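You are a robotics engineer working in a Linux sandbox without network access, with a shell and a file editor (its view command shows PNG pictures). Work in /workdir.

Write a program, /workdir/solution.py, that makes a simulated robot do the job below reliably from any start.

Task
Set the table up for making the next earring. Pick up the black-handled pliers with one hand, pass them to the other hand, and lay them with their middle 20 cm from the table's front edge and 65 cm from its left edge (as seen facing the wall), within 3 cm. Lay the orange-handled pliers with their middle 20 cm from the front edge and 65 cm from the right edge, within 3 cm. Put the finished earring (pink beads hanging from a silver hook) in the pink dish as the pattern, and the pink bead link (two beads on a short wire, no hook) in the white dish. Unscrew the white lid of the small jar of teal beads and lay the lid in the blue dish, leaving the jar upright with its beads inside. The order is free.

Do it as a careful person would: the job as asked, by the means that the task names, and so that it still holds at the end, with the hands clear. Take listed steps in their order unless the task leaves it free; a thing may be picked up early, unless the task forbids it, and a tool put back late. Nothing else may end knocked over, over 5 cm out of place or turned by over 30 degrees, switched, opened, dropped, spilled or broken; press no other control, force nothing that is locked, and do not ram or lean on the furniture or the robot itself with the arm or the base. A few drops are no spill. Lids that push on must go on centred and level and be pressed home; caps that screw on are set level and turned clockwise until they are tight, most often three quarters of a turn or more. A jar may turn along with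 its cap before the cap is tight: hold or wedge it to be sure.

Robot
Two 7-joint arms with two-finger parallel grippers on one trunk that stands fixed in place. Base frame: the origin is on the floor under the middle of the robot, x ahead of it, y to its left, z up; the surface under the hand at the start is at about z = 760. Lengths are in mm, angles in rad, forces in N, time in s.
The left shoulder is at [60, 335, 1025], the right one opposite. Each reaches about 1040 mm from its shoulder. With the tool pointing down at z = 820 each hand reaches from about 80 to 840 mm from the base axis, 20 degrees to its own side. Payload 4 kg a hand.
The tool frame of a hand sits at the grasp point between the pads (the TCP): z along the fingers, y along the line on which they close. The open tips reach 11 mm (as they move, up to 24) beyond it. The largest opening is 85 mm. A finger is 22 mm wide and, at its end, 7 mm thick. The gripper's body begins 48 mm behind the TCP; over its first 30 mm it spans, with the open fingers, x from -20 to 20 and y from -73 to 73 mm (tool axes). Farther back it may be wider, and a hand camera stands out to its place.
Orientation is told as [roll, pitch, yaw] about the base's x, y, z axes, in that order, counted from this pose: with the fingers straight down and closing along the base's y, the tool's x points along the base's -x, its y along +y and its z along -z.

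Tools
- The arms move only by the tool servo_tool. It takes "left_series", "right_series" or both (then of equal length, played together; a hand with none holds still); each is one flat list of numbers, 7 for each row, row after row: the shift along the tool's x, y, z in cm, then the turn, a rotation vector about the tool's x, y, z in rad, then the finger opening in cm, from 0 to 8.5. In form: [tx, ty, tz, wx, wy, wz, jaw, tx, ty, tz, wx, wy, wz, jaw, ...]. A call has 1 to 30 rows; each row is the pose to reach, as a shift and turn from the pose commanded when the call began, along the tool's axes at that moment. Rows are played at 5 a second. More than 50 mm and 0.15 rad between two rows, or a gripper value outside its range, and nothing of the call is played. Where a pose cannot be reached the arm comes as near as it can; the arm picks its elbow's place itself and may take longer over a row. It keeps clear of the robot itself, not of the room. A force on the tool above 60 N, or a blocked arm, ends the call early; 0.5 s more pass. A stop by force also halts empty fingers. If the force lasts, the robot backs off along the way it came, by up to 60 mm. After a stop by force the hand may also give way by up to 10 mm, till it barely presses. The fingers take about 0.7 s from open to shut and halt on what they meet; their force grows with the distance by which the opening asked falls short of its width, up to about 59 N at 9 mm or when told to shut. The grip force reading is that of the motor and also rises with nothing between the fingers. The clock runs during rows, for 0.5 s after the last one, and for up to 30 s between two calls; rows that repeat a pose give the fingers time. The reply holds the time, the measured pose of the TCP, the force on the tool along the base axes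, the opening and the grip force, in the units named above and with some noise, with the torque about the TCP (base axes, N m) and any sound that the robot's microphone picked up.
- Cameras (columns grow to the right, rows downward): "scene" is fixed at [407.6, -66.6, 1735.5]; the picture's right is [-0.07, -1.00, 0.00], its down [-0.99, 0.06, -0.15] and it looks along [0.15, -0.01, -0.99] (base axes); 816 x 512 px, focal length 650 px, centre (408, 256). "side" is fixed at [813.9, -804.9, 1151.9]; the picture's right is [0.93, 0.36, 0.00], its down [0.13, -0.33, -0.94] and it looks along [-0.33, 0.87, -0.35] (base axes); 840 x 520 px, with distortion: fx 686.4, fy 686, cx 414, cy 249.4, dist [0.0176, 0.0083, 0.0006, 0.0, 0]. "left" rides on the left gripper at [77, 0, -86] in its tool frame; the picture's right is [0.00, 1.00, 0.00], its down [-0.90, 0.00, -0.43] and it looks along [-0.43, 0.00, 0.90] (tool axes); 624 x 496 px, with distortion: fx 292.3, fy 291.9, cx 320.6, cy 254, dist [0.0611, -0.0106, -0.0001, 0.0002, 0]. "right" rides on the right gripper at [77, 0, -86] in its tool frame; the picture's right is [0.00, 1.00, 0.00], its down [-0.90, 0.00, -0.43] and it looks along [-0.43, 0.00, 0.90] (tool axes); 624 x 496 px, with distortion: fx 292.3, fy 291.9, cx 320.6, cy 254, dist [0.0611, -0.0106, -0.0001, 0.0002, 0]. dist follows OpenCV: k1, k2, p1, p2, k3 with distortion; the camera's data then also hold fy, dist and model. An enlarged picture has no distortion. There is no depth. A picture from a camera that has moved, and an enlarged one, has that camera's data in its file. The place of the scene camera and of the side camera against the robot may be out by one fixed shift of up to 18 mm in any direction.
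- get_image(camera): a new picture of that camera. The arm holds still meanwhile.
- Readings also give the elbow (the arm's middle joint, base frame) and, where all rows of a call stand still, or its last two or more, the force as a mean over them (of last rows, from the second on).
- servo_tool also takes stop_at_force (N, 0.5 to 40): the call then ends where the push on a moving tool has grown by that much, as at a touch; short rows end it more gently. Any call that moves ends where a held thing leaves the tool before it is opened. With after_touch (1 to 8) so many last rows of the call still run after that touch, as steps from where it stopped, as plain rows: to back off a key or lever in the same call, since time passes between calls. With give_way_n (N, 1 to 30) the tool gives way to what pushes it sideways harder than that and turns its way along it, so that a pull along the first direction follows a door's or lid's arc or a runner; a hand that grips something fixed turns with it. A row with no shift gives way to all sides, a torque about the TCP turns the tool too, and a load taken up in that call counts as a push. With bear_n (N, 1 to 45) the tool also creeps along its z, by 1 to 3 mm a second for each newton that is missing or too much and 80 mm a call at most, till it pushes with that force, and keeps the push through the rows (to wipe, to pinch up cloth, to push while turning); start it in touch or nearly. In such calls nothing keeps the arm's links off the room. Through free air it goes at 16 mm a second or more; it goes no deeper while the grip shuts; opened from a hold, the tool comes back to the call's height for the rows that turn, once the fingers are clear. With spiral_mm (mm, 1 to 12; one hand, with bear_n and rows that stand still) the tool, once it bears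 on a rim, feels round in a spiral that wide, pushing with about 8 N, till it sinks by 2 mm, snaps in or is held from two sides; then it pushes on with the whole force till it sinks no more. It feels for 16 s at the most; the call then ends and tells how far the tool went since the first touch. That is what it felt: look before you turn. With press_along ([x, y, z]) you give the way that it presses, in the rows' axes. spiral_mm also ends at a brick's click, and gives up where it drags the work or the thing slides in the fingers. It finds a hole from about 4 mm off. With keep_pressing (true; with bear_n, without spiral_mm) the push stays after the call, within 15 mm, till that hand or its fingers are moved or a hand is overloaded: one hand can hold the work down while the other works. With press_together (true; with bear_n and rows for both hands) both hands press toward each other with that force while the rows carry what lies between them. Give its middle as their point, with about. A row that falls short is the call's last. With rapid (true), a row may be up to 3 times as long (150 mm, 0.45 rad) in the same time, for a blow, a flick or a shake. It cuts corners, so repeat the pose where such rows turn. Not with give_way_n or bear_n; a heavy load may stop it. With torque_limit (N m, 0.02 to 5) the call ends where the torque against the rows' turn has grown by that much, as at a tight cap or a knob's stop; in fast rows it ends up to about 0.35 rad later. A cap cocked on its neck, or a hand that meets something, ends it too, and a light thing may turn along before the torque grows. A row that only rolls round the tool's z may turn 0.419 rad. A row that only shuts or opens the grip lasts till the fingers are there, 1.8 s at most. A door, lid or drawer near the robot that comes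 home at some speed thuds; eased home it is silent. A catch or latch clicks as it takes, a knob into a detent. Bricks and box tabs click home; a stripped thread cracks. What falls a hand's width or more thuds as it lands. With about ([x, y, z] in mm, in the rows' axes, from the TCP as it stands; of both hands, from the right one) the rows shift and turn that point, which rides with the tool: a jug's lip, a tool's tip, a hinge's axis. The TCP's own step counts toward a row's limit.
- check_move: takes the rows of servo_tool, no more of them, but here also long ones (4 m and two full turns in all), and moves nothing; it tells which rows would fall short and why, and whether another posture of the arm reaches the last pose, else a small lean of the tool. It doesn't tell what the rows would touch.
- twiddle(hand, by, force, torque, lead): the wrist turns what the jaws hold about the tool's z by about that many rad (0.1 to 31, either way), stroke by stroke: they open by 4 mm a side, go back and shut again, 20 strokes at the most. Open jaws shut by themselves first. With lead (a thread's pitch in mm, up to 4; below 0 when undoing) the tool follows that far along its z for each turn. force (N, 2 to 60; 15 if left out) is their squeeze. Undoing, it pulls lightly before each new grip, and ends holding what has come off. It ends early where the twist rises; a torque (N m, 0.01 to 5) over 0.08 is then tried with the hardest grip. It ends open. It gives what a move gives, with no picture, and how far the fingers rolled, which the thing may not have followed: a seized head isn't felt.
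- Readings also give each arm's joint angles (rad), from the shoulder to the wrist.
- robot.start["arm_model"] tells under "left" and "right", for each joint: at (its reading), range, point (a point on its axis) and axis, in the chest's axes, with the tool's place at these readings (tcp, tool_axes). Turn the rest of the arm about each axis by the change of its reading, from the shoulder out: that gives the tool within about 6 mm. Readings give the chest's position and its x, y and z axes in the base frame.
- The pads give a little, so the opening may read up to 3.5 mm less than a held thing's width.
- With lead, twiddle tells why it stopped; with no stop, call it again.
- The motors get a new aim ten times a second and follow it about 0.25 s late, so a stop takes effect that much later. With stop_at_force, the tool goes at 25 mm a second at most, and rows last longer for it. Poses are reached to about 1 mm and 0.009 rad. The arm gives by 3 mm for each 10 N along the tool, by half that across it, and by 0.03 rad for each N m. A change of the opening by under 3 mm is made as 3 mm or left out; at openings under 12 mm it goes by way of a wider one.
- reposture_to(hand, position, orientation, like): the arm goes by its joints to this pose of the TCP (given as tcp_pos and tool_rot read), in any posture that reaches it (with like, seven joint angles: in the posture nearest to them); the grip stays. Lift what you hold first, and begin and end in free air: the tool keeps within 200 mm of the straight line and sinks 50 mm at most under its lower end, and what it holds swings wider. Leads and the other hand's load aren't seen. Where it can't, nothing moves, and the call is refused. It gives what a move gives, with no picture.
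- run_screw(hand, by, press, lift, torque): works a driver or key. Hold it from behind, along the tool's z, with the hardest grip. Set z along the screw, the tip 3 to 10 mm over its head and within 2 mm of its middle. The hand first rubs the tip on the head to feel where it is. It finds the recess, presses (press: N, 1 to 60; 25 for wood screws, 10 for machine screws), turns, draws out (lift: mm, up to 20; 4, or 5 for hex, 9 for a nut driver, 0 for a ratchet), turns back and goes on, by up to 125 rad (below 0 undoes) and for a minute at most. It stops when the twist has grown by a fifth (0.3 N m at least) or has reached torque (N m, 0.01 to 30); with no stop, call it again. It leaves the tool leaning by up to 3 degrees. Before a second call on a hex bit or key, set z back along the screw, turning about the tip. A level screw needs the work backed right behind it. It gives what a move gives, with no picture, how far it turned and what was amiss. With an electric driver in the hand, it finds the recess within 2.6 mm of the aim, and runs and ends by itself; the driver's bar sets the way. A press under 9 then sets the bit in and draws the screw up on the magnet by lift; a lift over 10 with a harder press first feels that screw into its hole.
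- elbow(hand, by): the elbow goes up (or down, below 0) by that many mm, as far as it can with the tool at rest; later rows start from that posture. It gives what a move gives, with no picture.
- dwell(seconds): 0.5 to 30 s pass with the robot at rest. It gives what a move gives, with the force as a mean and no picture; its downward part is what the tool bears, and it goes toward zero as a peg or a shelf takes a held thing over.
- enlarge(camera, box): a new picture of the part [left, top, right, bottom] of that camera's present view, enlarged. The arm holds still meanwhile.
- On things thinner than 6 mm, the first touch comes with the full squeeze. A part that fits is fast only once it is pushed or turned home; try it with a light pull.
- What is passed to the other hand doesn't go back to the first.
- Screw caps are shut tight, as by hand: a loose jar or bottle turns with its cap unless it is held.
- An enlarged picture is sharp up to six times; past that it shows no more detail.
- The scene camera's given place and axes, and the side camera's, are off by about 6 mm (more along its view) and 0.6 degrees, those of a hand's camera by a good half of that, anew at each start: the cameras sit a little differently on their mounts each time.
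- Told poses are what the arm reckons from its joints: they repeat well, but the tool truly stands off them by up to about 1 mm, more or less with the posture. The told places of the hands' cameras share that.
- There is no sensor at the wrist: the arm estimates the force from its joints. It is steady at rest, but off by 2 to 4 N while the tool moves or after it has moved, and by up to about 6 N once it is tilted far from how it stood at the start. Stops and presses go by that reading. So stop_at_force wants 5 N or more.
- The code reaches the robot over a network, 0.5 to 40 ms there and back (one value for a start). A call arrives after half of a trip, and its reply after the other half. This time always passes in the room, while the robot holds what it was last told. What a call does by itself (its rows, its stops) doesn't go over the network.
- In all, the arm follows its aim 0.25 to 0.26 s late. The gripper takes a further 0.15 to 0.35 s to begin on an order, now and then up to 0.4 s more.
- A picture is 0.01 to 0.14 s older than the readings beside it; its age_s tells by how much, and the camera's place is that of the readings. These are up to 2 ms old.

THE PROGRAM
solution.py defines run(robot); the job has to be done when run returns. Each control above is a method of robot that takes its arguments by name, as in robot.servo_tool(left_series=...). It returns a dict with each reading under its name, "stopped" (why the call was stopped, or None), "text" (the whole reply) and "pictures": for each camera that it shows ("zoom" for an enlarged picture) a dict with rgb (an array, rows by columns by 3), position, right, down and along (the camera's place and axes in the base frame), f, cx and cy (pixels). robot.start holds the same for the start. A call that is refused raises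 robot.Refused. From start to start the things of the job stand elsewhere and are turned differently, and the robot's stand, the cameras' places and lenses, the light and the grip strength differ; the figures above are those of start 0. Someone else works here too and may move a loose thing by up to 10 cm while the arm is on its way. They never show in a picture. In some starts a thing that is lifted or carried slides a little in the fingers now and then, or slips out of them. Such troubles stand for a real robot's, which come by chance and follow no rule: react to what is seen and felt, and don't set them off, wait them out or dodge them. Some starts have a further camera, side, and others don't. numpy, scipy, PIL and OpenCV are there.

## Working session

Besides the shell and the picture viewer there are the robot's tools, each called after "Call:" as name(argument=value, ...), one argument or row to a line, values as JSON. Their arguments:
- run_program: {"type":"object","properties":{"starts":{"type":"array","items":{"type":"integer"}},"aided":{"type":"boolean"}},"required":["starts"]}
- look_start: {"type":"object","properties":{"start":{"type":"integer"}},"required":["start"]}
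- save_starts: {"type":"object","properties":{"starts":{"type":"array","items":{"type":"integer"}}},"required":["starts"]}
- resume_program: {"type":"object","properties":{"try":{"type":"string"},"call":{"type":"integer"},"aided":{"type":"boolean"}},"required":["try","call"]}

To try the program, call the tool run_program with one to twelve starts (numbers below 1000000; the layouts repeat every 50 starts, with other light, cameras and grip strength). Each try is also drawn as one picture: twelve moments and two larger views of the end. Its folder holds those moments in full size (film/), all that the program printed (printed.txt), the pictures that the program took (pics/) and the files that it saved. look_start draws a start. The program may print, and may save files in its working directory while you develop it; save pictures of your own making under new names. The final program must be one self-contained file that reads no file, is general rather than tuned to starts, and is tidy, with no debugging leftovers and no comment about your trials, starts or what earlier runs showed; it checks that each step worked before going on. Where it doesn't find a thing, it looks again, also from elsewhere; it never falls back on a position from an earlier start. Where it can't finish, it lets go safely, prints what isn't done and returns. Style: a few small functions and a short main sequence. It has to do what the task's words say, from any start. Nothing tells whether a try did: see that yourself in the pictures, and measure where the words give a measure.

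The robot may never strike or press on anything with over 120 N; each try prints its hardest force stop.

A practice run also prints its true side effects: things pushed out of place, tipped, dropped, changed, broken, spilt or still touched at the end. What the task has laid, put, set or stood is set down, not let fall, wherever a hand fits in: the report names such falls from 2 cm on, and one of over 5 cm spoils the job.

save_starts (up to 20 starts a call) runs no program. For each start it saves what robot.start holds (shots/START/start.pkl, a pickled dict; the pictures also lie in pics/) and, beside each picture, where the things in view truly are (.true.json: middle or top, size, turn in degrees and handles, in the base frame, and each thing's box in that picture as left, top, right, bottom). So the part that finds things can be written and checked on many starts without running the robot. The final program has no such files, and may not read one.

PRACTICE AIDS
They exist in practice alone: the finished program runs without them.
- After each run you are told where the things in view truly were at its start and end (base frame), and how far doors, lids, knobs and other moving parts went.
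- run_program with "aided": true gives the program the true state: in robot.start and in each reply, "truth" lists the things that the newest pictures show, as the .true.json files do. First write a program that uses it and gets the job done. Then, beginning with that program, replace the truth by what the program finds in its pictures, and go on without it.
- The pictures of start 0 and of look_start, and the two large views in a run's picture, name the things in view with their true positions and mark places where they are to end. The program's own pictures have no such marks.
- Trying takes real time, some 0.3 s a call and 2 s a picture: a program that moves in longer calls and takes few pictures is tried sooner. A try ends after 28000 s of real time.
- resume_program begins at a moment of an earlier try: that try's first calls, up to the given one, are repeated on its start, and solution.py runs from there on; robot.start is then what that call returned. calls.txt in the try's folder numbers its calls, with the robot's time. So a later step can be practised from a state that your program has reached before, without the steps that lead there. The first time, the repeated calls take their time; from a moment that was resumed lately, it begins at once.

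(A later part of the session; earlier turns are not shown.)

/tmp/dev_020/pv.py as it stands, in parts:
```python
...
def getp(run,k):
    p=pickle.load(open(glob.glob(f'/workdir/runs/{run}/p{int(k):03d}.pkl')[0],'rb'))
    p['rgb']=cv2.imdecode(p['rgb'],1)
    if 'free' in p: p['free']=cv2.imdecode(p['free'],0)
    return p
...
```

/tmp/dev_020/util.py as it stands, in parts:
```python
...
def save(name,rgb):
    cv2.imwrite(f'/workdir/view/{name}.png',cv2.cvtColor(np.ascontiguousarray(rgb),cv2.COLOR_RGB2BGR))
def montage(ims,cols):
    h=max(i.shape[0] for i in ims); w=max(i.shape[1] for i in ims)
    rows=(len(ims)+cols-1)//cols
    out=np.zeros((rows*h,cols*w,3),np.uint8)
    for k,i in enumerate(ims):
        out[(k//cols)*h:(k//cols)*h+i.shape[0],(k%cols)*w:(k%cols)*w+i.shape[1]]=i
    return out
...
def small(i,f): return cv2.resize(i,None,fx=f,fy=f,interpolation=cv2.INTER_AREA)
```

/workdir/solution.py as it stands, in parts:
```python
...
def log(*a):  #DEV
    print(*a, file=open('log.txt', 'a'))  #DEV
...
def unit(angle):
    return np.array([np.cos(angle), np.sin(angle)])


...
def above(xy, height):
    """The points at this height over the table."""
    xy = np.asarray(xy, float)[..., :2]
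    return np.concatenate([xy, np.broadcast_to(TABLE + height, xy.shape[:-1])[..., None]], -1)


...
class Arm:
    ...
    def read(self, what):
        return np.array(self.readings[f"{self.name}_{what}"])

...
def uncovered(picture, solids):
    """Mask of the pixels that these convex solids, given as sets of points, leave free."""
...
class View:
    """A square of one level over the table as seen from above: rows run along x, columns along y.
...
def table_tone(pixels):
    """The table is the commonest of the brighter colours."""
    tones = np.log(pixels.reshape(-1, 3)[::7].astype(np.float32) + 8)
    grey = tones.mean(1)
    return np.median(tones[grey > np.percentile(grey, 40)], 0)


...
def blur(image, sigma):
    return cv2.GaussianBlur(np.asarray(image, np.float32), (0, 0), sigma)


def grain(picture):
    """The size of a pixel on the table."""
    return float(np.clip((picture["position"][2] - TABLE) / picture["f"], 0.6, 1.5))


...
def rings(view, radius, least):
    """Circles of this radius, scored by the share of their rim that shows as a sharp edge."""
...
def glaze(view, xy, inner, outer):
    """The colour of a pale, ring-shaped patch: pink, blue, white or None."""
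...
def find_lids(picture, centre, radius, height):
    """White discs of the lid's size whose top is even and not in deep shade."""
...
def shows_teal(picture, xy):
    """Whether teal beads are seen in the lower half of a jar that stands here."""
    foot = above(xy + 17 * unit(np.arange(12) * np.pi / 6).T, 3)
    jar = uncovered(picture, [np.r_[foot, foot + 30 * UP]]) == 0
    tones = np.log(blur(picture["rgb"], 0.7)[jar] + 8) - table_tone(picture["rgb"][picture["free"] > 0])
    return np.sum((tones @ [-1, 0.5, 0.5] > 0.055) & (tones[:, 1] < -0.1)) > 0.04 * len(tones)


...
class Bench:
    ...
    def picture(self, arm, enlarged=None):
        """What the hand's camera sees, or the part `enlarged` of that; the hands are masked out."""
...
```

```bash
cd /workdir/dev; cat p1_motion.py p2_vision.py; cat pv.py ed.py; ls /workdir/runs | tail -15
```

```text
"""Sets the table up for the next earring. Lengths in mm, angles in rad, base frame."""
import contextlib
import itertools
from collections import Counter, namedtuple

import cv2
import numpy as np
from scipy import ndimage
from scipy.optimize import least_squares, minimize
from scipy.spatial.transform import Rotation

TABLE = 760.0
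UP = np.array([0.0, 0.0, 1.0])
UPPER_ARM, FOREARM, WRIST_TO_TCP, TRUNK_CLEARANCE = 420.8, 314.3, 309.5, 150.0
JOINT_LIMITS = np.array([3.05, 2.2, 3.05, 2.53, 3.05, 2.04, 3.05])
FINGERS_DOWN = np.diag([1.0, -1.0, -1.0])
OPEN = 85.0
PAD_CORNER = 4.0
# The wall cabinet overhangs the table from this far behind the front edge, at this height.
CABINET_FRONT, CABINET_BOTTOM = 638.0, 215.0


ONLY = []  #DEV
KEPT = [0]  #DEV
np.set_printoptions(suppress=True, precision=2, linewidth=200)  #DEV
def log(*a):  #DEV
    print(*a, file=open('log.txt', 'a'))  #DEV
def keep(p):  #DEV
    import pickle  #DEV
    KEPT[0] += 1; log('pic', KEPT[0])  #DEV
    q = dict(p, rgb=cv2.imencode('.png', p['rgb'])[1])  #DEV
    if 'free' in q: q['free'] = cv2.imencode('.png', q['free'])[1]  #DEV
    pickle.dump(q, open('p%03d.pkl' % KEPT[0], 'wb'))  #DEV


class Trouble(Exception):
    """A step went wrong in a way that a fresh look and another try may mend."""


# ---------------------------------------------------------------- geometry

def unit(angle):
    return np.array([np.cos(angle), np.sin(angle)])


def bearing(v):
    return np.arctan2(v[1], v[0])


def wrap(angle):
    return (angle + np.pi) % (2 * np.pi) - np.pi


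def placed(points, xy, yaw):
    """Points of a thing's own plane, with the thing at `xy` and turned by `yaw`."""
    return xy + np.asarray(points, float) @ np.array([unit(yaw), unit(yaw + np.pi / 2)])


def along(corners, count):
    """Evenly spaced points on a polyline."""
    corners = np.asarray(corners, float)
    run = np.r_[0, np.cumsum(np.linalg.norm(np.diff(corners, axis=0), axis=1))]
    return np.stack([np.interp(np.linspace(0, run[-1], count), run, c) for c in corners.T], 1)


def above(xy, height):
    """The points at this height over the table."""
    xy = np.asarray(xy, float)[..., :2]
    return np.concatenate([xy, np.broadcast_to(TABLE + height, xy.shape[:-1])[..., None]], -1)


def attitude(heading, tilt, roll=0.0):
    """Tool axes with the camera's side facing `heading` and the fingers leaning that way by `tilt`."""
    return Rotation.from_euler("ZYX", [heading, -tilt, roll]).as_matrix() @ FINGERS_DOWN


def angles_of(axes):
    return Rotation.from_matrix(axes @ FINGERS_DOWN).as_euler("ZYX") * [1, -1, 1]


def alike(pose, other):
    return np.linalg.norm(pose[0] - other[0]) < 30 and np.abs(pose[1] - other[1]).max() < 0.3


def tip_reach(opening):
    """How far the fingertips stand beyond the TCP."""
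    return np.sqrt(57.15 ** 2 - (opening / 2 - 5.6) ** 2) - 32.85


def hand_boxes(opening):
    """The hand as boxes (x, y, z ranges) in the tool frame, from the fingertips back."""
    tip, half = tip_reach(opening), opening / 2
    finger = [[(-11, 11), (half, half + 7), (tip - 38, tip)],
              [(-8, 8), (half + 7, half + 14), (tip - 38, tip - 6)],
              [(-14, 14), (half + 2, half + 31), (tip - 58, tip - 38)],
              [(-19.5, 19.5), (half, half + 13), (tip - 60, tip - 41)],
              [(-19.5, 19.5), (0, half + 8), (-84, tip - 60)],
              [(-10, 10), (half + 8, 62 + half / 4), (-95, tip - 56)]]
    mirrored = [[x, (-y[1], -y[0]), z] for x, y, z in finger]
    body = [[(-32, 32), (-42, 42), (-103, -63)], [(-54, 38), (-38, 38), (-230, -85)],
            [(38, 99), (-15, 15), (-125, -84)], [(38, 81), (-47, 47), (-166, -140)]]
    return np.array(finger + mirrored + body, float)


def box_points(boxes, count):
    return np.array([list(itertools.product(*np.linspace(b[:, 0], b[:, 1], count, axis=1))) for b in boxes])


# ---------------------------------------------------------------- arms

WRIST = [(-48, 48), (-48, 48), (-360, -230)]
BULK = box_points(np.r_[hand_boxes(OPEN)[-4:], [WRIST]], 3).reshape(-1, 3)


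def turned_over(wrist):
    """The other set of wrist angles that gives the same pose."""
    return wrap(wrist * [1, -1, 1] + [np.pi, 0, np.pi])


class Arm:
    def __init__(self, robot, name, readings):
        self.robot, self.name, self.readings = robot, name, readings
        self.side = 1 if name == "left" else -1
        self.shoulder = np.array([60.0, 335.0 * self.side, 1025.0])
        self.signs = np.array([-self.side, 1, self.side, 1, self.side, 1, self.side])
        self.jaw = OPEN
        self.mount = np.zeros(4)
        self.load = None
        self.barred = []
        self.cabinet = np.inf

    def read(self, what):
        return np.array(self.readings[f"{self.name}_{what}"])

    @property
    def position(self):
        return self.read("tcp_pos")

    @property
    def axes(self):
        return Rotation.from_euler("xyz", self.read("tool_rot")).as_matrix() @ np.diag([-1.0, 1.0, -1.0])

    @property
    def pose(self):
        return self.position, self.axes

    @property
    def gripping(self):
        return self.read("grip_force") > 8

    def outward(self, point):
        return bearing(point[:2] - self.shoulder[:2])

    def ducked(self, position, axes):
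        """The pose, drawn back as far as it takes to keep the hand clear of the wall cabinet."""
        x, _, z = (position + BULK @ axes.T).T
        over = np.max(x - self.cabinet - 2 * np.maximum(TABLE + CABINET_BOTTOM - z, 0), initial=0)
        return position - [over, 0, 0], axes

    def raised(self, position, axes):
        return self.ducked(above(position, max(position[2] - TABLE, 200)), axes)

    def posture(self, position, axes):
        """Joint angles for this pose with the elbow up and far from the limits, and the room left."""
        wrist = position - WRIST_TO_TCP * axes[:, 2]
        span = np.linalg.norm(wrist - self.shoulder)
        barred = any(alike((position, axes), pose) for pose in self.barred)
        if barred or wrist[0] < TRUNK_CLEARANCE or not 330 < span < UPPER_ARM + FOREARM - 8:
            return None, -1.0
        line = (wrist - self.shoulder) / span
        out = np.cross(UP, line) / np.hypot(*line[:2])
        foot = (span ** 2 + UPPER_ARM ** 2 - FOREARM ** 2) / (2 * span)
        options = []
        for swivel in (0.3, 0.7, -0.1):
            off = np.cos(swivel) * np.cross(line, out) + np.sin(swivel) * self.side * out
            elbow = foot * line + np.sqrt(UPPER_ARM ** 2 - foot ** 2) * off
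            upper, fore, hinge = elbow / UPPER_ARM, (span * line - elbow) / FOREARM, np.cross(off, line)
            frames = [np.stack([np.cross(hinge, z), hinge, z], 1) for z in (upper, fore)]
            first, last = Rotation.from_matrix([frames[0], frames[1].T @ axes * [-1, -1, 1]]).as_euler("ZYZ")
            for hand in (last, turned_over(last)):
                options.append(np.r_[first, np.arccos(upper @ fore), hand])
        room = [min(np.min(JOINT_LIMITS - np.abs(q)), 0.6) - 0.01 * k for k, q in enumerate(options)]
        return options[int(np.argmax(room))] * self.signs, max(room)

    def pose_at(self, joints):
        joints = joints * self.signs
        upper = Rotation.from_euler("ZYZ", joints[:3])
        fore = upper * Rotation.from_euler("Y", joints[3])
        hand = fore * Rotation.from_euler("ZYZ", joints[4:])
        reach = upper.apply(UPPER_ARM * UP) + fore.apply(FOREARM * UP) + hand.apply(WRIST_TO_TCP * UP)
        return self.shoulder + reach, hand.as_matrix() * [-1, -1, 1]

    def rows(self, poses):
        """servo_tool's rows for (position, axes, opening) triples."""
        here, axes = self.position, self.axes
        rows, turn = [], np.zeros(3)
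        for p, a, jaw in poses:
            short = Rotation.from_matrix(axes.T @ a).as_rotvec()
            long = short * (1 - 2 * np.pi / max(np.linalg.norm(short), 1e-9))
            turn = min(short, long, key=lambda v: np.linalg.norm(v - turn))
            rows += [*(axes.T @ (p - here) / 10), *turn, jaw / 10]
        return {f"{self.name}_series": [float(v) for v in rows]}

    def line(self, position, axes, step, winding=0, start=None):
        """Poses on the straight way to this one, at most `step` apart."""
        origin, first = (start or self.pose)[0], angles_of((start or self.pose)[1])
        turn = wrap(angles_of(axes) - first)
        turn[0] -= 2 * np.pi * winding * np.sign(turn[0])
        count = int(max(np.linalg.norm(position - origin) / step, np.linalg.norm(turn) / 0.13)) + 1
        for count in (count, 2 * count, 4 * count):
            poses = [(*self.ducked(origin + t * (position - origin), attitude(*(first + t * turn))), self.jaw)
                     for t in np.arange(1, count + 1) / count]
            if np.linalg.norm(np.diff([origin] + [pose[0] for pose in poses], axis=0), axis=1).max() < 46:
                break
        return poses

    def sweep(self, position, axes):
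        """Poses on the way that the joints would take, high over the table; it unwinds a twisted wrist."""
        high = self.raised(position, axes)
        here, there = self.read("joint angles"), self.posture(*high)[0]
        if there is None:
            return self.line(position, axes, 40.0)
        poses, error = [self.pose], self.position - self.pose_at(here)[0]
        for t in np.linspace(0, 1, 300):
            p, a = self.pose_at(here + t * (there - here))
            p, a = self.ducked(np.maximum(p + (1 - t) * error, [-np.inf, -np.inf, TABLE + 170]), a)
            if t == 1 or np.linalg.norm(p - poses[-1][0]) > 30 or np.linalg.norm(a - poses[-1][1]) > 0.14:
                poses.append((p, a, self.jaw))
        return poses[1:] + self.line(position, axes, 40.0, start=high)

    def play(self, poses, **options):
        """Moves through the poses; tells whether a touch that was asked for ended the move."""
        for k in range(0, len(poses), 22):
            reply = self.robot.servo_tool(**self.rows(poses[k:k + 22]), **options)
            self.readings.update(reply)
            log('  %6.1f' % reply['clock'], self.name, self.position.round(1), (self.position - poses[k:k + 22][-1][0]).round(1), np.degrees(angles_of(self.axes)).round(), 'F', self.read('ft_force'), 'T', self.read('torque'), 'jaw', self.read('opening'), self.read('grip_force'), self.read('joint angles')[4:], reply['stopped'] or '', reply.get('sound', ''))  #DEV
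            if reply["stopped"] and "as much as was asked" in reply["stopped"]:
                return True
            if reply["stopped"]:
                raise Trouble(reply["stopped"])
        return False

    def move(self, position, axes=None, step=30.0, **options):
        poses = self.line(position, self.axes if axes is None else axes, step)
        touched = self.play(poses + poses[-1:], **options)
        if not touched and np.linalg.norm(self.position - poses[-1][0]) > 8:
            self.barred.append(poses[-1][:2])
            raise Trouble("the hand fell short")
        return touched

    def grip(self, opening):
        self.jaw = opening
        self.play([(self.position, self.axes, opening)] * 3)

    def holds(self, width):
        return self.gripping and max(width - 5, 5) < self.read("opening") < width + min(width / 2, 6)

    def in_reach(self, poses):
        text = self.robot.check_move(**self.rows(poses))["text"]
        if "fall short" in text: log('check', self.name, text)  #DEV
        return "fall short" not in text

    def follow(self, poses, sequel):
        """Takes this way if it is open; tells whether the hand got to its end and can go on from there."""
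        if not self.in_reach(poses[::-1][::len(poses) // 20 + 1][::-1] + sequel):
            return False
        self.play(poses + poses[-1:])
        return alike(self.pose, poses[-1]) and (not sequel or self.in_reach(sequel))

    def travel(self, position, axes, then=()):
        """Goes through free air to a pose from which the poses `then` can follow."""
        sequel = [(p, a, self.jaw) for p, a in then]
        middle = (np.array([520.0, 50.0 + 220 * self.side, 990.0]), attitude(0.0, 0.2))
        for attempt in range(3):
            if attempt:
                log('detour', attempt)  #DEV
                self.play(self.line(*self.raised(*self.pose), 40.0))
                if attempt == 2:
                    self.play(self.sweep(*middle))
                    self.unwind()
                if self.follow(self.sweep(position, axes), sequel):
                    return
            if any(self.follow(self.line(position, axes, 40.0, winding), sequel) for winding in (0, 1)):
                return
        self.barred.append((position, axes))
        raise Trouble("a pose is out of reach")

    def unwind(self):
        """Where the wrist has come to bend backward, straightens it, turns it over and returns to the pose."""
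        joints = self.read("joint angles")
        poses = [(*self.pose_at(np.r_[joints[:5], bend, joints[6]]), self.jaw)
                 for bend in np.arange(joints[5], -0.3, 0.1)]
        if poses:
            self.play(poses + poses[-1:])
            joints = self.read("joint angles")
            with contextlib.suppress(self.robot.Refused):
                self.readings.update(self.robot.reposture_to(
                    hand=self.name, position=self.position.tolist(), orientation=self.read("tool_rot").tolist(),
                    like=np.r_[joints[:4], turned_over(joints[4:])].tolist()))
            log('unwound', self.readings['clock'], joints, self.read('joint angles'), self.readings['stopped'])  #DEV
            self.play(poses[::-1] + poses[:1])

    def lower(self, position, slow_from=6.0, end=-6.0):
        """Goes down till it touches or is at `end`; gives the height reached. Heights count from `position`."""
        if self.position[2] > position[2] + 45:
            self.play(self.line(position + 40 * UP, self.axes, 30.0))
        quick = self.line(position + slow_from * UP, self.axes, 4.5)
        slow = [(position + height * UP, self.axes, self.jaw) for height in np.arange(slow_from - 1.3, end, -1.3)]
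        self.play(quick + slow, stop_at_force=6)
        return self.position[2] - position[2]

    def rise(self, by):
        poses = self.line(self.position + by * UP, self.axes, 30.0)
        self.play(poses + poses[-1:])

    def solids(self):
        boxes = hand_boxes(self.read("opening")) + [-1.0, 1.0]
        return list(self.position + box_points(boxes, 4) @ self.axes.T)


# ---------------------------------------------------------------- pictures

def project(picture, points):
    """Pixel (column, row) of base-frame points."""
    rays = points - picture["position"]
    flat = np.stack([rays @ picture["right"], rays @ picture["down"]], -1)
    flat /= np.maximum(rays @ picture["along"], 1.0)[..., None]
    k1, k2 = picture.get("dist", (0, 0))[:2]
    r2 = np.minimum((flat ** 2).sum(-1, keepdims=True), 3.0)
    focal = [picture["f"], picture.get("fy", picture["f"])]
    return flat * (1 + k1 * r2 + k2 * r2 ** 2) * focal + [picture["cx"] - 0.5, picture["cy"] - 0.5]


def remount(picture, mount):
    """The picture with its camera shifted along its own axes and rolled by `mount`."""
    axes = np.stack([picture["right"], picture["down"], picture["along"]], 1)
    right, down, _ = (axes @ Rotation.from_euler("z", mount[3]).as_matrix()).T
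    return dict(picture, position=picture["position"] + axes @ mount[:3], right=right, down=down)


def uncovered(picture, solids):
    """Mask of the pixels that these convex solids, given as sets of points, leave free."""
    free = np.ones(picture["rgb"].shape[:2], np.uint8)
    for points in solids:
        if np.all((points - picture["position"]) @ picture["along"] > 1):
            cv2.fillConvexPoly(free, cv2.convexHull(project(picture, points).astype(np.int32)), 0)
    return free


def pad_outline(opening, side):
    """The rounded end of a pad's inner face, in the tool frame."""
    arc = np.linspace(0, np.pi, 40)
    x = PAD_CORNER * np.cos(arc) + np.sign(np.cos(arc)) * (11 - PAD_CORNER)
    z = tip_reach(opening) - PAD_CORNER * (1 - np.sin(arc))
    return np.stack([x, np.full(40, side * opening / 2), z], 1)


def pad_pixels(picture):
    """Pixels of the dark pad face in an enlarged picture of a fingertip."""
    grey = cv2.GaussianBlur(picture["rgb"].mean(2), (0, 0), 1.2)
    dark, light = np.percentile(grey, [4, 75])
    labels, _ = ndimage.label(ndimage.binary_opening(grey < dark + 0.22 * (light - dark), iterations=3))
    sizes = np.bincount(labels.ravel())[1:]
    return np.argwhere(labels == 1 + np.argmax(sizes))[:, ::-1]


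def fit_mount(pictures, position, axes, opening):
    """The camera's correction that puts both fingertips where they are seen."""
    def extremes(pixels, side):
        return np.array([pixels[:, 1].min(), (side * pixels[:, 0]).min()])

    seen = {side: extremes(pad_pixels(p), side) - 0.5 for side, p in pictures.items()}

    def errors(mount):
        return np.concatenate([
            extremes(project(remount(p, mount), position + pad_outline(opening, side) @ axes.T), side) - seen[side]
            for side, p in pictures.items()])

    return least_squares(errors, np.zeros(4), x_scale=[1, 1, 1, 0.01]).x


class View:
    """A square of one level over the table as seen from above: rows run along x, columns along y.

    `tone` holds the logarithm of each colour against that of the bare table."""

    def __init__(self, picture, centre, radius, cell, height):
        steps = np.arange(-radius, radius + cell / 2, cell)
        self.cell, self.corner = cell, np.asarray(centre[:2]) - radius
        self.xy = centre[:2] + np.stack(np.meshgrid(steps, steps, indexing="ij"), -1)
        pixels = project(picture, above(self.xy, height)).astype(np.float32)
        free = picture.get("free", np.ones(picture["rgb"].shape[:2], np.uint8))
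        self.valid = cv2.remap(free, pixels, None, cv2.INTER_NEAREST) > 0
        shrink = picture["f"] * cell / (picture["position"][2] - TABLE)
        rgb = cv2.GaussianBlur(picture["rgb"].astype(np.float32), (0, 0), max(0.4 * shrink, 0.5))
        self.tone = np.log(cv2.remap(rgb, pixels, None, cv2.INTER_LINEAR, borderMode=cv2.BORDER_REPLICATE) + 8)
        self.tone -= table_tone(picture["rgb"][free > 0])
        self.tone[~self.valid] = 0

    def mix(self, red, green, blue):
        return self.tone @ np.float32([red, green, blue])

    def sample(self, image, xy):
        index = np.moveaxis((xy - self.corner) / self.cell, -1, 0)
        return ndimage.map_coordinates(image, index, order=1, mode="nearest")

    def near(self, xy, radius):
        return np.linalg.norm(self.xy - xy[:2], axis=-1) < radius


def table_tone(pixels):
    """The table is the commonest of the brighter colours."""
    tones = np.log(pixels.reshape(-1, 3)[::7].astype(np.float32) + 8)
    grey = tones.mean(1)
    return np.median(tones[grey > np.percentile(grey, 40)], 0)
import sys,glob,pickle,cv2,numpy as np
sys.path.insert(0,'/workdir/dev')
from util import save,montage,small
def getp(run,k):
    p=pickle.load(open(glob.glob(f'/workdir/runs/{run}/p{int(k):03d}.pkl')[0],'rb'))
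    p['rgb']=cv2.imdecode(p['rgb'],1)
    if 'free' in p: p['free']=cv2.imdecode(p['free'],0)
    return p
if __name__=='__main__':
    ims=[]; run=sys.argv[1]
    for k in sys.argv[3:]:
        if ':' in k: run,k=k.split(':')
        p=getp(run,k); im=p['rgb'].copy()
        if 'free' in p: im[cv2.morphologyEx(p['free'],cv2.MORPH_GRADIENT,np.ones((2,2)))>0]=(255,255,0)
        cv2.putText(im,k,(5,25),0,.8,(255,0,0),2); ims.append(small(im,float(sys.argv[2])))
    save('a',montage(ims,min(len(ims),int(1900/ims[0].shape[1]))))
def sub(f,a,b):
    s=open(f).read(); assert s.count(a)==1,(f,s.count(a),a); open(f,'w').write(s.replace(a,b))
def between(f,a,b,new):
    s=open(f).read(); i=s.index(a); j=s.index(b,i) if b else len(s); open(f,'w').write(s[:i]+new+s[j:])
F1,F2,F3,F4,F5,F6='p1_motion.py p2_vision.py p3_find.py p4_bench.py p5_handle.py p6_steps.py'.split()
023_start1429
024_start1429
025_start1429
026_start1257
026_start1604
026_start1656
026_start1710
026_start1763
026_start1814
026_start1865
026_start1916
026_start1971
026_start2025
026_start2077
026_start2130
```

```bash
cd /workdir/dev; grep -n -E "stock|spot jar|pic |unscrew|TROUBLE" /workdir/runs/026_start1604/log.txt | sed -n 1,80p | cut -c1-200; ls /workdir/runs/026_start1604 | head -8
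```

```text
7:pic 1
10:pic 2
11:pic 3
12:pic 4
16:pic 5
19:pic 6
20:pic 7
21:pic 8
25:pic 9
26:stock {'pink dish': [715.0, -160.0], 'white dish': [604.0, -152.0], 'blue dish': [396.0, 170.0], 'black pliers': [766.0, 69.0], 'orange pliers': [636.0, 46.0], 'jar': [998.0, 132.0]}
28:pic 10
30:pic 11
32:pic 12
33:pic 13
34:pic 14
35:pic 15
38:pic 16
40:pic 17
44:pic 18
46:pic 19
57:pic 20
68:pic 21
71:pic 22
72:pic 23
76:pic 24
78:pic 25
82:pic 26
84:pic 27
95:pic 28
107:pic 29
110:pic 30
111:pic 31
115:pic 32
118:pic 33
123:pic 34
135:pic 35
145:pic 36
152:pic 37
155:pic 38
161:pic 39
175:pic 40
187:pic 41
197:pic 42
201:===== unscrew the lid and lay it in the blue dish
203:pic 43
207:pic 44
209:spot jar [([986.6, 128.9], 0, 0.63)]
210:TROUBLE no way to reach it
216:pic 45
220:pic 46
222:spot jar [([986.6, 128.8], 0, 0.62)]
223:TROUBLE no way to reach it
226:pic 47
230:pic 48
232:spot jar [([987.0, 129.2], 0, 0.61)]
233:TROUBLE no way to reach it
236:pic 49
240:pic 50
242:spot jar [([986.1, 129.2], 0, 0.61)]
243:TROUBLE no way to reach it
246:pic 51
250:pic 52
252:spot jar [([986.7, 129.0], 0, 0.61)]
253:TROUBLE no way to reach it
256:pic 53
260:pic 54
262:spot jar [([986.9, 129.2], 0, 0.61)]
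263:TROUBLE no way to reach it
266:pic 55
270:pic 56
272:spot jar [([986.7, 128.9], 0, 0.64)]
273:TROUBLE no way to reach it
275:pic 57
276:stock {'pink dish': [717.0, -161.0], 'white dish': [606.0, -151.0], 'blue dish': [396.0, 170.0], 'black pliers': [459.0, 181.0], 'orange pliers': [462.0, 25.0]}
279:pic 58
282:pic 59
283:pic 60
287:pic 61
290:pic 62
291:pic 63
calls.txt
film
film.png
log.txt
p001.pkl
p002.pkl
p003.pkl
p004.pkl
```

```bash
cd /workdir/dev; cat > t25.py <<'E'
import sys; sys.path.insert(0,'/workdir')
from pv import *
import solution as S
S.log=lambda *a:None
run='026_start1604'
p=getp(run,9)
for s in S.find_lids(p,np.array([680.,100]),560,S.JAR_HEIGHT): print(s, S.shows_teal(dict(p,free=np.ones(p['rgb'].shape[:2],np.uint8)),s.xy))
view=S.View(p,np.array([680.,100]),560,S.grain(p),61)
for r in S.rings(view,S.LID_RADIUS,0.2): print(r, S.glaze(view,r.xy,0,19))
q=getp(run,44); print(S.shows_teal(q,np.array([986.6,128.9])))
save('a',montage([small(p['rgb'],1.5),small(q['rgb'],1.2)],2))
E
python t25.py
```

```text
Seen(xy=array([ 483.32, -144.24]), yaw=0.0, score=np.float32(0.62337434)) False
Seen(xy=array([997.25, 131.88]), yaw=0.0, score=np.float32(0.61529744)) False
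Seen(xy=array([997.25, 274.56]), yaw=0.0, score=np.float32(0.5993649)) False
Seen(xy=array([ 595.62, -153.49]), yaw=0.0, score=np.float32(0.49362433)) False
Seen(xy=array([ 645.82, -236.72]), yaw=0.0, score=np.float32(0.44900143)) False
Seen(xy=array([ 483.32, -144.24]), yaw=0.0, score=np.float32(0.62337434)) white
Seen(xy=array([997.25, 131.88]), yaw=0.0, score=np.float32(0.61529744)) white
Seen(xy=array([997.25, 274.56]), yaw=0.0, score=np.float32(0.5993649)) white
Seen(xy=array([ 595.62, -153.49]), yaw=0.0, score=np.float32(0.49362433)) white
Seen(xy=array([ 645.82, -236.72]), yaw=0.0, score=np.float32(0.44900143)) white
Seen(xy=array([ 696.02, -164.06]), yaw=0.0, score=np.float32(0.42484093)) pink
Seen(xy=array([397.44, 147.73]), yaw=0.0, score=np.float32(0.41478458)) blue
Seen(xy=array([ 945.72, -124.43]), yaw=0.0, score=np.float32(0.29061985)) white
Seen(xy=array([960.25, 238.89]), yaw=0.0, score=np.float32(0.28815982)) white
Seen(xy=array([241.55,  -9.49]), yaw=0.0, score=np.float32(0.28794968)) None
Seen(xy=array([ 615.43, -308.07]), yaw=0.0, score=np.float32(0.2777232)) white
Seen(xy=array([962.9, 108.1]), yaw=0.0, score=np.float32(0.27743575)) white
False
```

View /workdir/view/a.png

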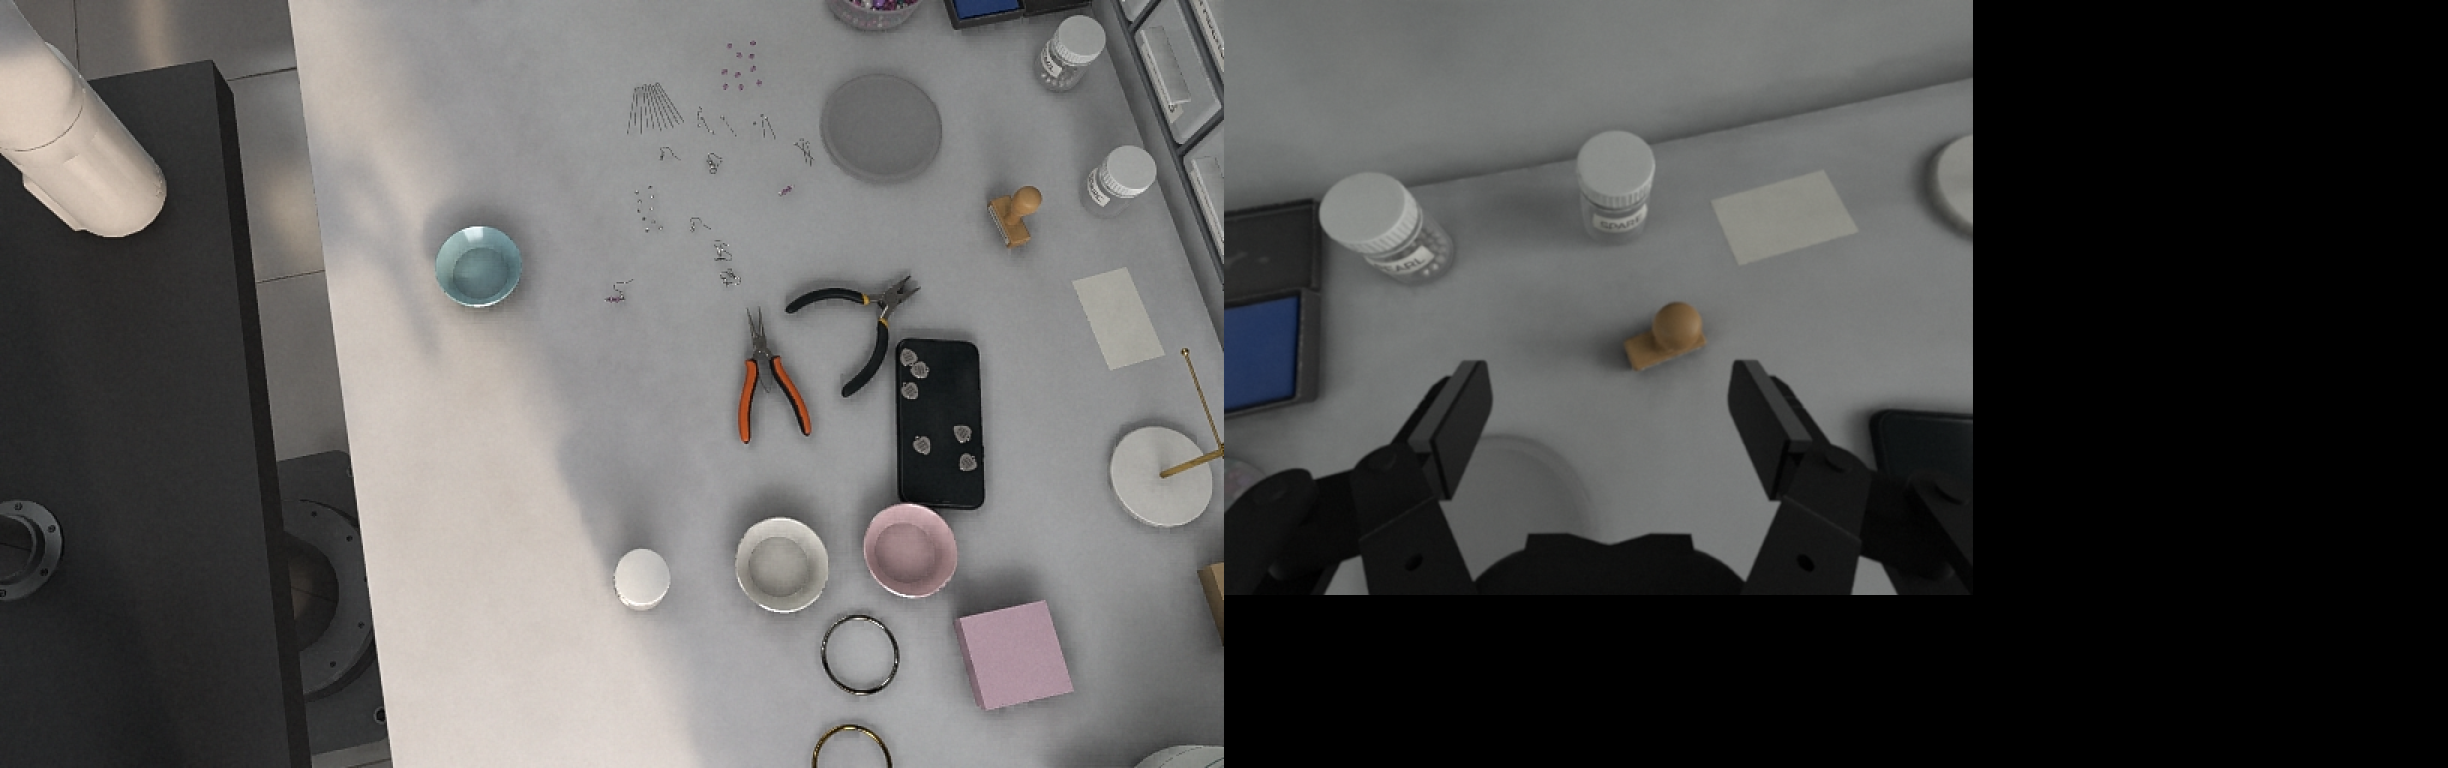

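```bash
cd /workdir/dev; cat > t26.py <<'E'
import sys,re,os; sys.path.insert(0,'/workdir')
from pv import *
import solution as S
S.log=lambda *a:None
def teal(picture,xy):
    foot = S.above(xy + 17 * S.unit(np.arange(12) * np.pi / 6).T, 3)
    jar = S.uncovered(picture, [np.r_[foot, foot + 30 * S.UP]]) == 0
    tones = np.log(S.blur(picture["rgb"], 0.7)[jar] + 8) - S.table_tone(picture["rgb"][picture["free"] > 0])
    return np.mean((tones @ [-1, 0.5, 0.5] > 0.055) & (tones[:, 1] < -0.1))
rows=[]
for d in sorted(glob.glob('/workdir/runs/0[12]*_start*')):
    if not os.path.exists(d+'/log.txt'): continue
    k=None; out=[]
    for l in open(d+'/log.txt'):
        if l.startswith('pic '): k=int(l.split()[1])
        m=re.match(r'spot jar \[\(\[([-\d.]+), ([-\d.]+)\]',l)
        if m and os.path.exists(d+'/p%03d.pkl'%k):
            xy=np.array([float(m[1]),float(m[2])])
            out.append((k,round(teal(getp(os.path.basename(d),k),xy),3)))
            if len(out)>2: break
    if out: rows.append((out[0][1],os.path.basename(d),out))
rows.sort()
print(len(rows))
for r in rows[:25]: print(r)
print(np.percentile([r[0] for r in rows],[10,25,50,75]))
E
python t26.py
```

```text
107
(np.float64(0.0), '020_start809', [(69, np.float64(0.0)), (70, np.float64(0.0))])
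(np.float64(0.0), '026_start1604', [(44, np.float64(0.0)), (46, np.float64(0.0)), (48, np.float64(0.0))])
(np.float64(0.01), '016_start20', [(42, np.float64(0.01)), (43, np.float64(0.05))])
(np.float64(0.046), '014_start24', [(49, np.float64(0.046)), (50, np.float64(0.072))])
(np.float64(0.079), '011_start10', [(42, np.float64(0.079)), (43, np.float64(0.308))])
(np.float64(0.079), '015_start21', [(42, np.float64(0.079)), (43, np.float64(0.223))])
(np.float64(0.081), '026_start1916', [(40, np.float64(0.081)), (41, np.float64(0.269))])
(np.float64(0.086), '010_start7', [(11, np.float64(0.086)), (13, np.float64(0.098)), (15, np.float64(0.096))])
(np.float64(0.094), '017_start10', [(42, np.float64(0.094)), (43, np.float64(0.315))])
(np.float64(0.113), '019_start11', [(44, np.float64(0.113)), (45, np.float64(0.371))])
(np.float64(0.114), '017_start11', [(51, np.float64(0.114)), (52, np.float64(0.253))])
(np.float64(0.116), '010_start11', [(11, np.float64(0.116)), (12, np.float64(0.561))])
(np.float64(0.124), '011_start11', [(42, np.float64(0.124)), (43, np.float64(0.368))])
(np.float64(0.127), '017_start316', [(40, np.float64(0.127)), (41, np.float64(0.29))])
(np.float64(0.129), '015_start6', [(44, np.float64(0.129)), (45, np.float64(0.327))])
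(np.float64(0.131), '020_start733', [(45, np.float64(0.131)), (46, np.float64(0.301))])
(np.float64(0.132), '011_start0', [(48, np.float64(0.132)), (49, np.float64(0.086))])
(np.float64(0.134), '026_start1656', [(42, np.float64(0.134)), (43, np.float64(0.303))])
(np.float64(0.146), '017_start37', [(43, np.float64(0.146)), (44, np.float64(0.348))])
(np.float64(0.149), '022_start1485', [(46, np.float64(0.149)), (47, np.float64(0.266))])
(np.float64(0.152), '014_start0', [(42, np.float64(0.152)), (43, np.float64(0.096))])
(np.float64(0.152), '016_start33', [(46, np.float64(0.152)), (47, np.float64(0.289))])
(np.float64(0.152), '020_start1126', [(42, np.float64(0.152)), (43, np.float64(0.264))])
(np.float64(0.153), '016_start22', [(42, np.float64(0.153)), (43, np.float64(0.196))])
(np.float64(0.157), '026_start1710', [(45, np.float64(0.157)), (46, np.float64(0.388))])
[0.12 0.16 0.26 0.31]
```

```bash
cd /workdir/dev; grep -n -E "stock|spot jar|unscrew|TROUBLE" /workdir/runs/020_start809/log.txt | cut -c1-220; python pv.py 020_start809 0.9 69 70 016_start20:42 014_start24:49
```

```text
26:stock {'pink dish': [799.0, -221.0], 'white dish': [536.0, -305.0], 'blue dish': [384.0, -32.0], 'black pliers': [851.0, 7.0], 'orange pliers': [652.0, -56.0], 'jar': [571.0, -202.0]}
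55:TROUBLE stopped in row 7 (left hand): the held thing left the tool; the commanded pose is now the measured one
87:TROUBLE the fingers closed on nothing
108:TROUBLE the fingers closed on nothing
129:TROUBLE the fingers closed on nothing
150:TROUBLE the fingers closed on nothing
178:TROUBLE stopped in row 4 (left hand): the held thing left the tool; the commanded pose is now the measured one
336:===== unscrew the lid and lay it in the blue dish
345:spot jar [([580.4, -191.3], 0, 0.57)]
350:spot jar [([580.3, -191.5], 0, 0.61)]
412:stock {'pink dish': [799.0, -221.0], 'white dish': [536.0, -305.0], 'black pliers': [512.0, 139.0], 'orange pliers': [522.0, -73.0]}
442:===== unscrew the lid and lay it in the blue dish
451:stock {'pink dish': [799.0, -221.0], 'white dish': [536.0, -305.0], 'black pliers': [512.0, 139.0], 'orange pliers': [522.0, -73.0]}
```

View /workdir/view/a.png

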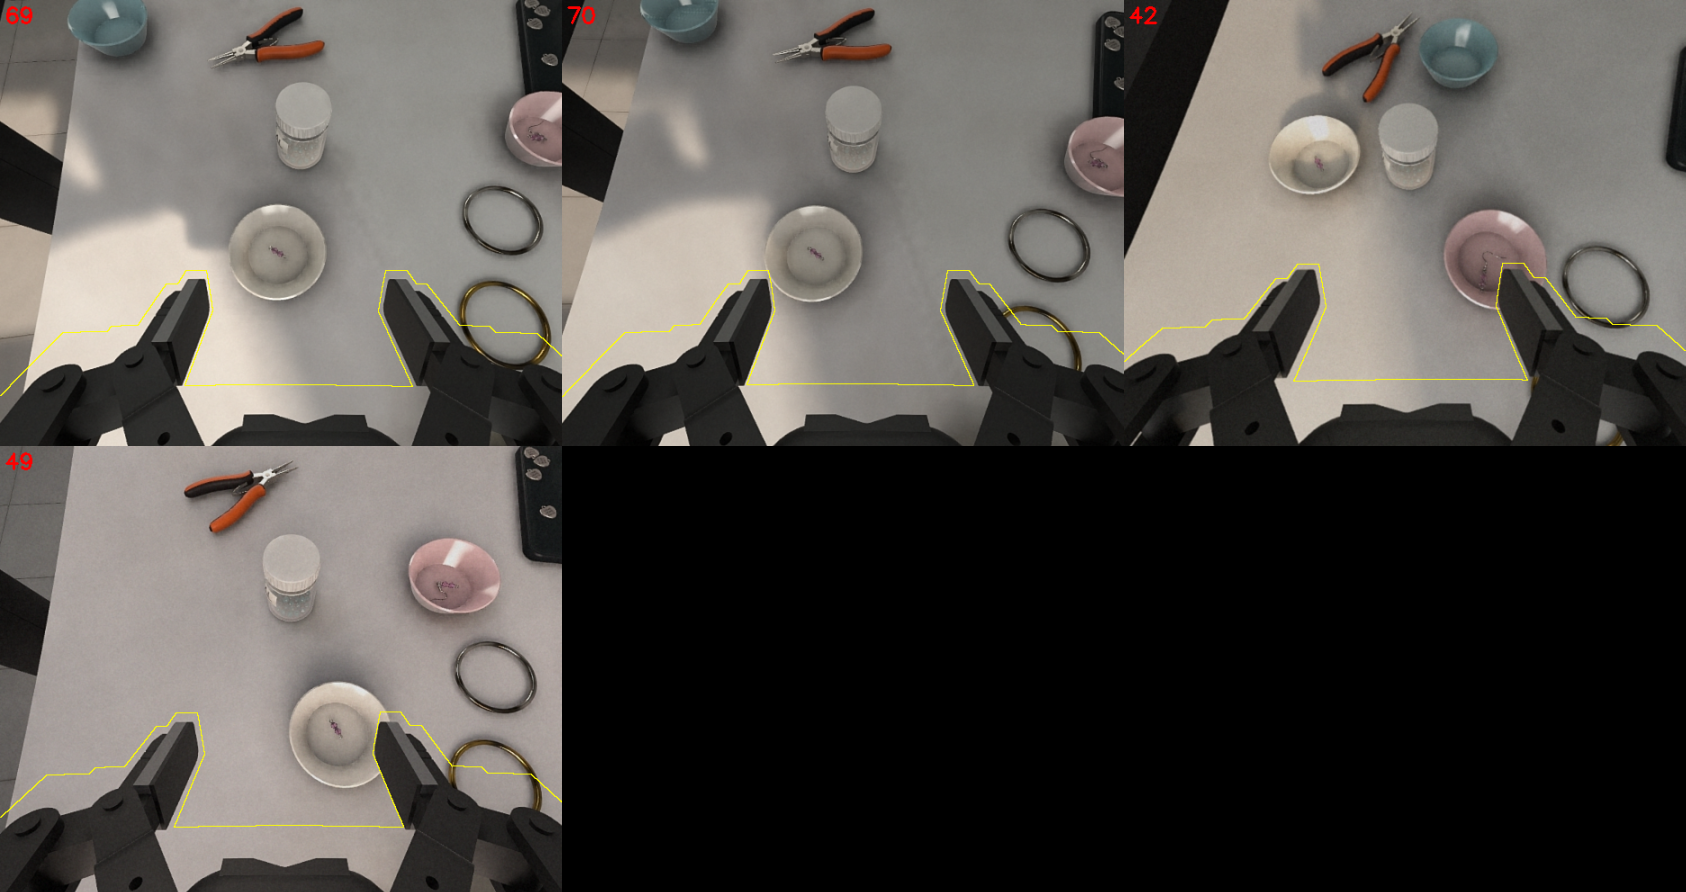

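```bash
cd /workdir/dev; ls /workdir/shots | head -50 | tr '\n' ' '; cat > t27.py <<'E'
import sys,re,os,json; sys.path.insert(0,'/workdir')
from pv import *
import solution as S
S.log=lambda *a:None
for d in sorted(glob.glob('/workdir/runs/0[12]*_start*')):
    if not os.path.exists(d+'/log.txt') or not os.path.exists(d+'/p009.pkl'): continue
    t=open(d+'/log.txt').read()
    c=re.findall(r'corner (-?1) \[\s*([-\d.]+)\s+([-\d.]+)',t)
    m=re.search(r'pic (\d+)\nstock',t)
    if len(c)<4 or not m: continue
    front=float(c[1][1]); left=float(c[1][2])
    p=getp(os.path.basename(d),m[1])
    f=S.find_lids(p,np.array([front+380,left-750]),560,61)
    print(os.path.basename(d)[:14].ljust(14),[(int(s.xy[0]-front),int(left-s.xy[1]),round(float(s.score),2)) for s in f])
E
python t27.py > t27.txt; wc -l t27.txt; awk 'NR%3==0' t27.txt | cut -c1-140
```

```text
0 1 10 11 12 13 14 15 16 17 18 19 2 20 21 22 23 24 25 26 27 28 29 3 30 31 32 33 34 35 36 37 38 39 4 5 6 7 8 9 118 t27.txt
010_start7     [(228, 995, 0.74), (370, 1155, 0.46), (397, 1074, 0.44), (193, 1077, 0.35)]
011_start10    [(231, 996, 0.66), (366, 1139, 0.47), (391, 1064, 0.43), (270, 1089, 0.41)]
011_start19    [(222, 996, 0.7), (364, 1134, 0.45), (394, 1055, 0.43), (343, 974, 0.41)]
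013_start10    [(231, 996, 0.67), (373, 1142, 0.46), (363, 1136, 0.46), (391, 1064, 0.44), (405, 1062, 0.42), (270, 1089, 0.41)]
013_start33    [(218, 999, 0.73), (735, 726, 0.58), (382, 1088, 0.47), (332, 1006, 0.47), (352, 1164, 0.46)]
013_start5     [(216, 983, 0.69), (339, 1142, 0.46), (360, 1068, 0.44), (124, 978, 0.38)]
014_start1     [(225, 996, 0.72), (411, 1079, 0.5), (382, 1158, 0.49), (330, 917, 0.37), (342, 909, 0.37)]
014_start17    [(220, 984, 0.68), (378, 1139, 0.51), (405, 1059, 0.49), (274, 1073, 0.44)]
014_start23    [(208, 978, 0.68), (711, 710, 0.64), (711, 572, 0.61), (331, 1110, 0.48), (369, 1034, 0.47), (283, 939, 0.4)]
015_start12    [(223, 990, 0.7), (399, 1077, 0.5), (369, 1154, 0.47)]
015_start18    [(235, 999, 0.71), (745, 726, 0.55), (390, 1076, 0.47), (361, 1155, 0.47)]
015_start3     [(223, 978, 0.66), (727, 708, 0.53), (352, 1125, 0.46), (379, 1047, 0.44), (393, 1041, 0.41), (123, 1013, 0.37)]
015_start7     [(228, 993, 0.74), (370, 1154, 0.46), (397, 1073, 0.44), (193, 1076, 0.35)]
016_start20    [(228, 972, 0.64), (366, 1128, 0.45), (397, 1055, 0.41)]
016_start26    [(231, 986, 0.65), (396, 1065, 0.48)]
016_start29    [(222, 984, 0.64), (351, 903, 0.49), (339, 1148, 0.47), (366, 1070, 0.45), (714, 1005, 0.38)]
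016_start32    [(235, 981, 0.69), (402, 1043, 0.43), (379, 1124, 0.42), (144, 978, 0.41)]
017_start10    [(231, 996, 0.67), (373, 1142, 0.46), (363, 1136, 0.46), (391, 1064, 0.44), (405, 1062, 0.42), (270, 1089, 0.41)]
017_start214   [(231, 992, 0.68), (744, 582, 0.64), (744, 723, 0.51), (373, 1073, 0.41), (346, 1149, 0.41), (217, 1122, 0.36)]
017_start36    [(222, 985, 0.65), (333, 1144, 0.52), (361, 1065, 0.48), (218, 1068, 0.41), (413, 218, 0.35)]
017_start39    [(217, 978, 0.64), (388, 1053, 0.43), (354, 1130, 0.43), (-90, 218, 0.34)]
018_start10    [(231, 996, 0.67), (373, 1142, 0.46), (363, 1136, 0.46), (391, 1064, 0.44), (405, 1062, 0.42), (270, 1089, 0.41)]
019_start11    [(232, 981, 0.69), (384, 1137, 0.5), (412, 1059, 0.48), (261, 1091, 0.37)]
019_start203   [(238, 980, 0.56), (415, 1059, 0.47), (384, 1133, 0.44), (148, 1022, 0.4), (148, 1032, 0.4)]
019_start34    [(234, 981, 0.69), (748, 713, 0.59), (355, 1143, 0.47), (150, 1089, 0.46), (384, 1065, 0.45)]
019_start67    [(226, 1005, 0.72), (744, 591, 0.6), (744, 732, 0.55), (354, 1158, 0.49), (381, 1077, 0.47), (258, 1095, 0.4)]
020_start120   [(226, 1001, 0.67), (403, 1086, 0.5), (372, 1161, 0.47)]
020_start373   [(221, 995, 0.74), (727, 583, 0.67), (729, 723, 0.66), (385, 1086, 0.48), (309, 988, 0.43)]
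020_start631   [(219, 984, 0.75), (732, 705, 0.49), (361, 1155, 0.48), (384, 1071, 0.47), (351, 1161, 0.46), (733, 563, 0.45), (189, 1155, 0
020_start919   [(237, 980, 0.71), (748, 560, 0.51), (751, 701, 0.46), (391, 1065, 0.46), (364, 1145, 0.43), (349, 981, 0.41)]
021_start262   [(225, 989, 0.72), (363, 1157, 0.48), (391, 1076, 0.47), (733, 720, 0.45), (783, 737, 0.35)]
022_start120   [(226, 1001, 0.67), (403, 1086, 0.5), (372, 1161, 0.47)]
022_start1318  [(231, 995, 0.67), (376, 1149, 0.46), (402, 1065, 0.45), (403, 1076, 0.45)]
022_start1485  [(232, 988, 0.66), (399, 1055, 0.48), (737, 720, 0.42)]
022_start528   [(235, 995, 0.69), (409, 1088, 0.47), (399, 1085, 0.45), (379, 1170, 0.44)]
026_start1604  [(232, 992, 0.64), (746, 575, 0.63), (746, 716, 0.63), (344, 1003, 0.49), (394, 1085, 0.44)]
026_start1763  [(237, 1001, 0.7), (378, 1164, 0.46), (409, 1085, 0.44), (220, 1082, 0.4)]
026_start1916  [(241, 981, 0.69), (385, 1124, 0.46), (414, 1046, 0.45), (226, 1040, 0.35)]
026_start2077  [(229, 987, 0.66), (376, 1164, 0.5), (405, 1083, 0.48), (351, 999, 0.47)]
```

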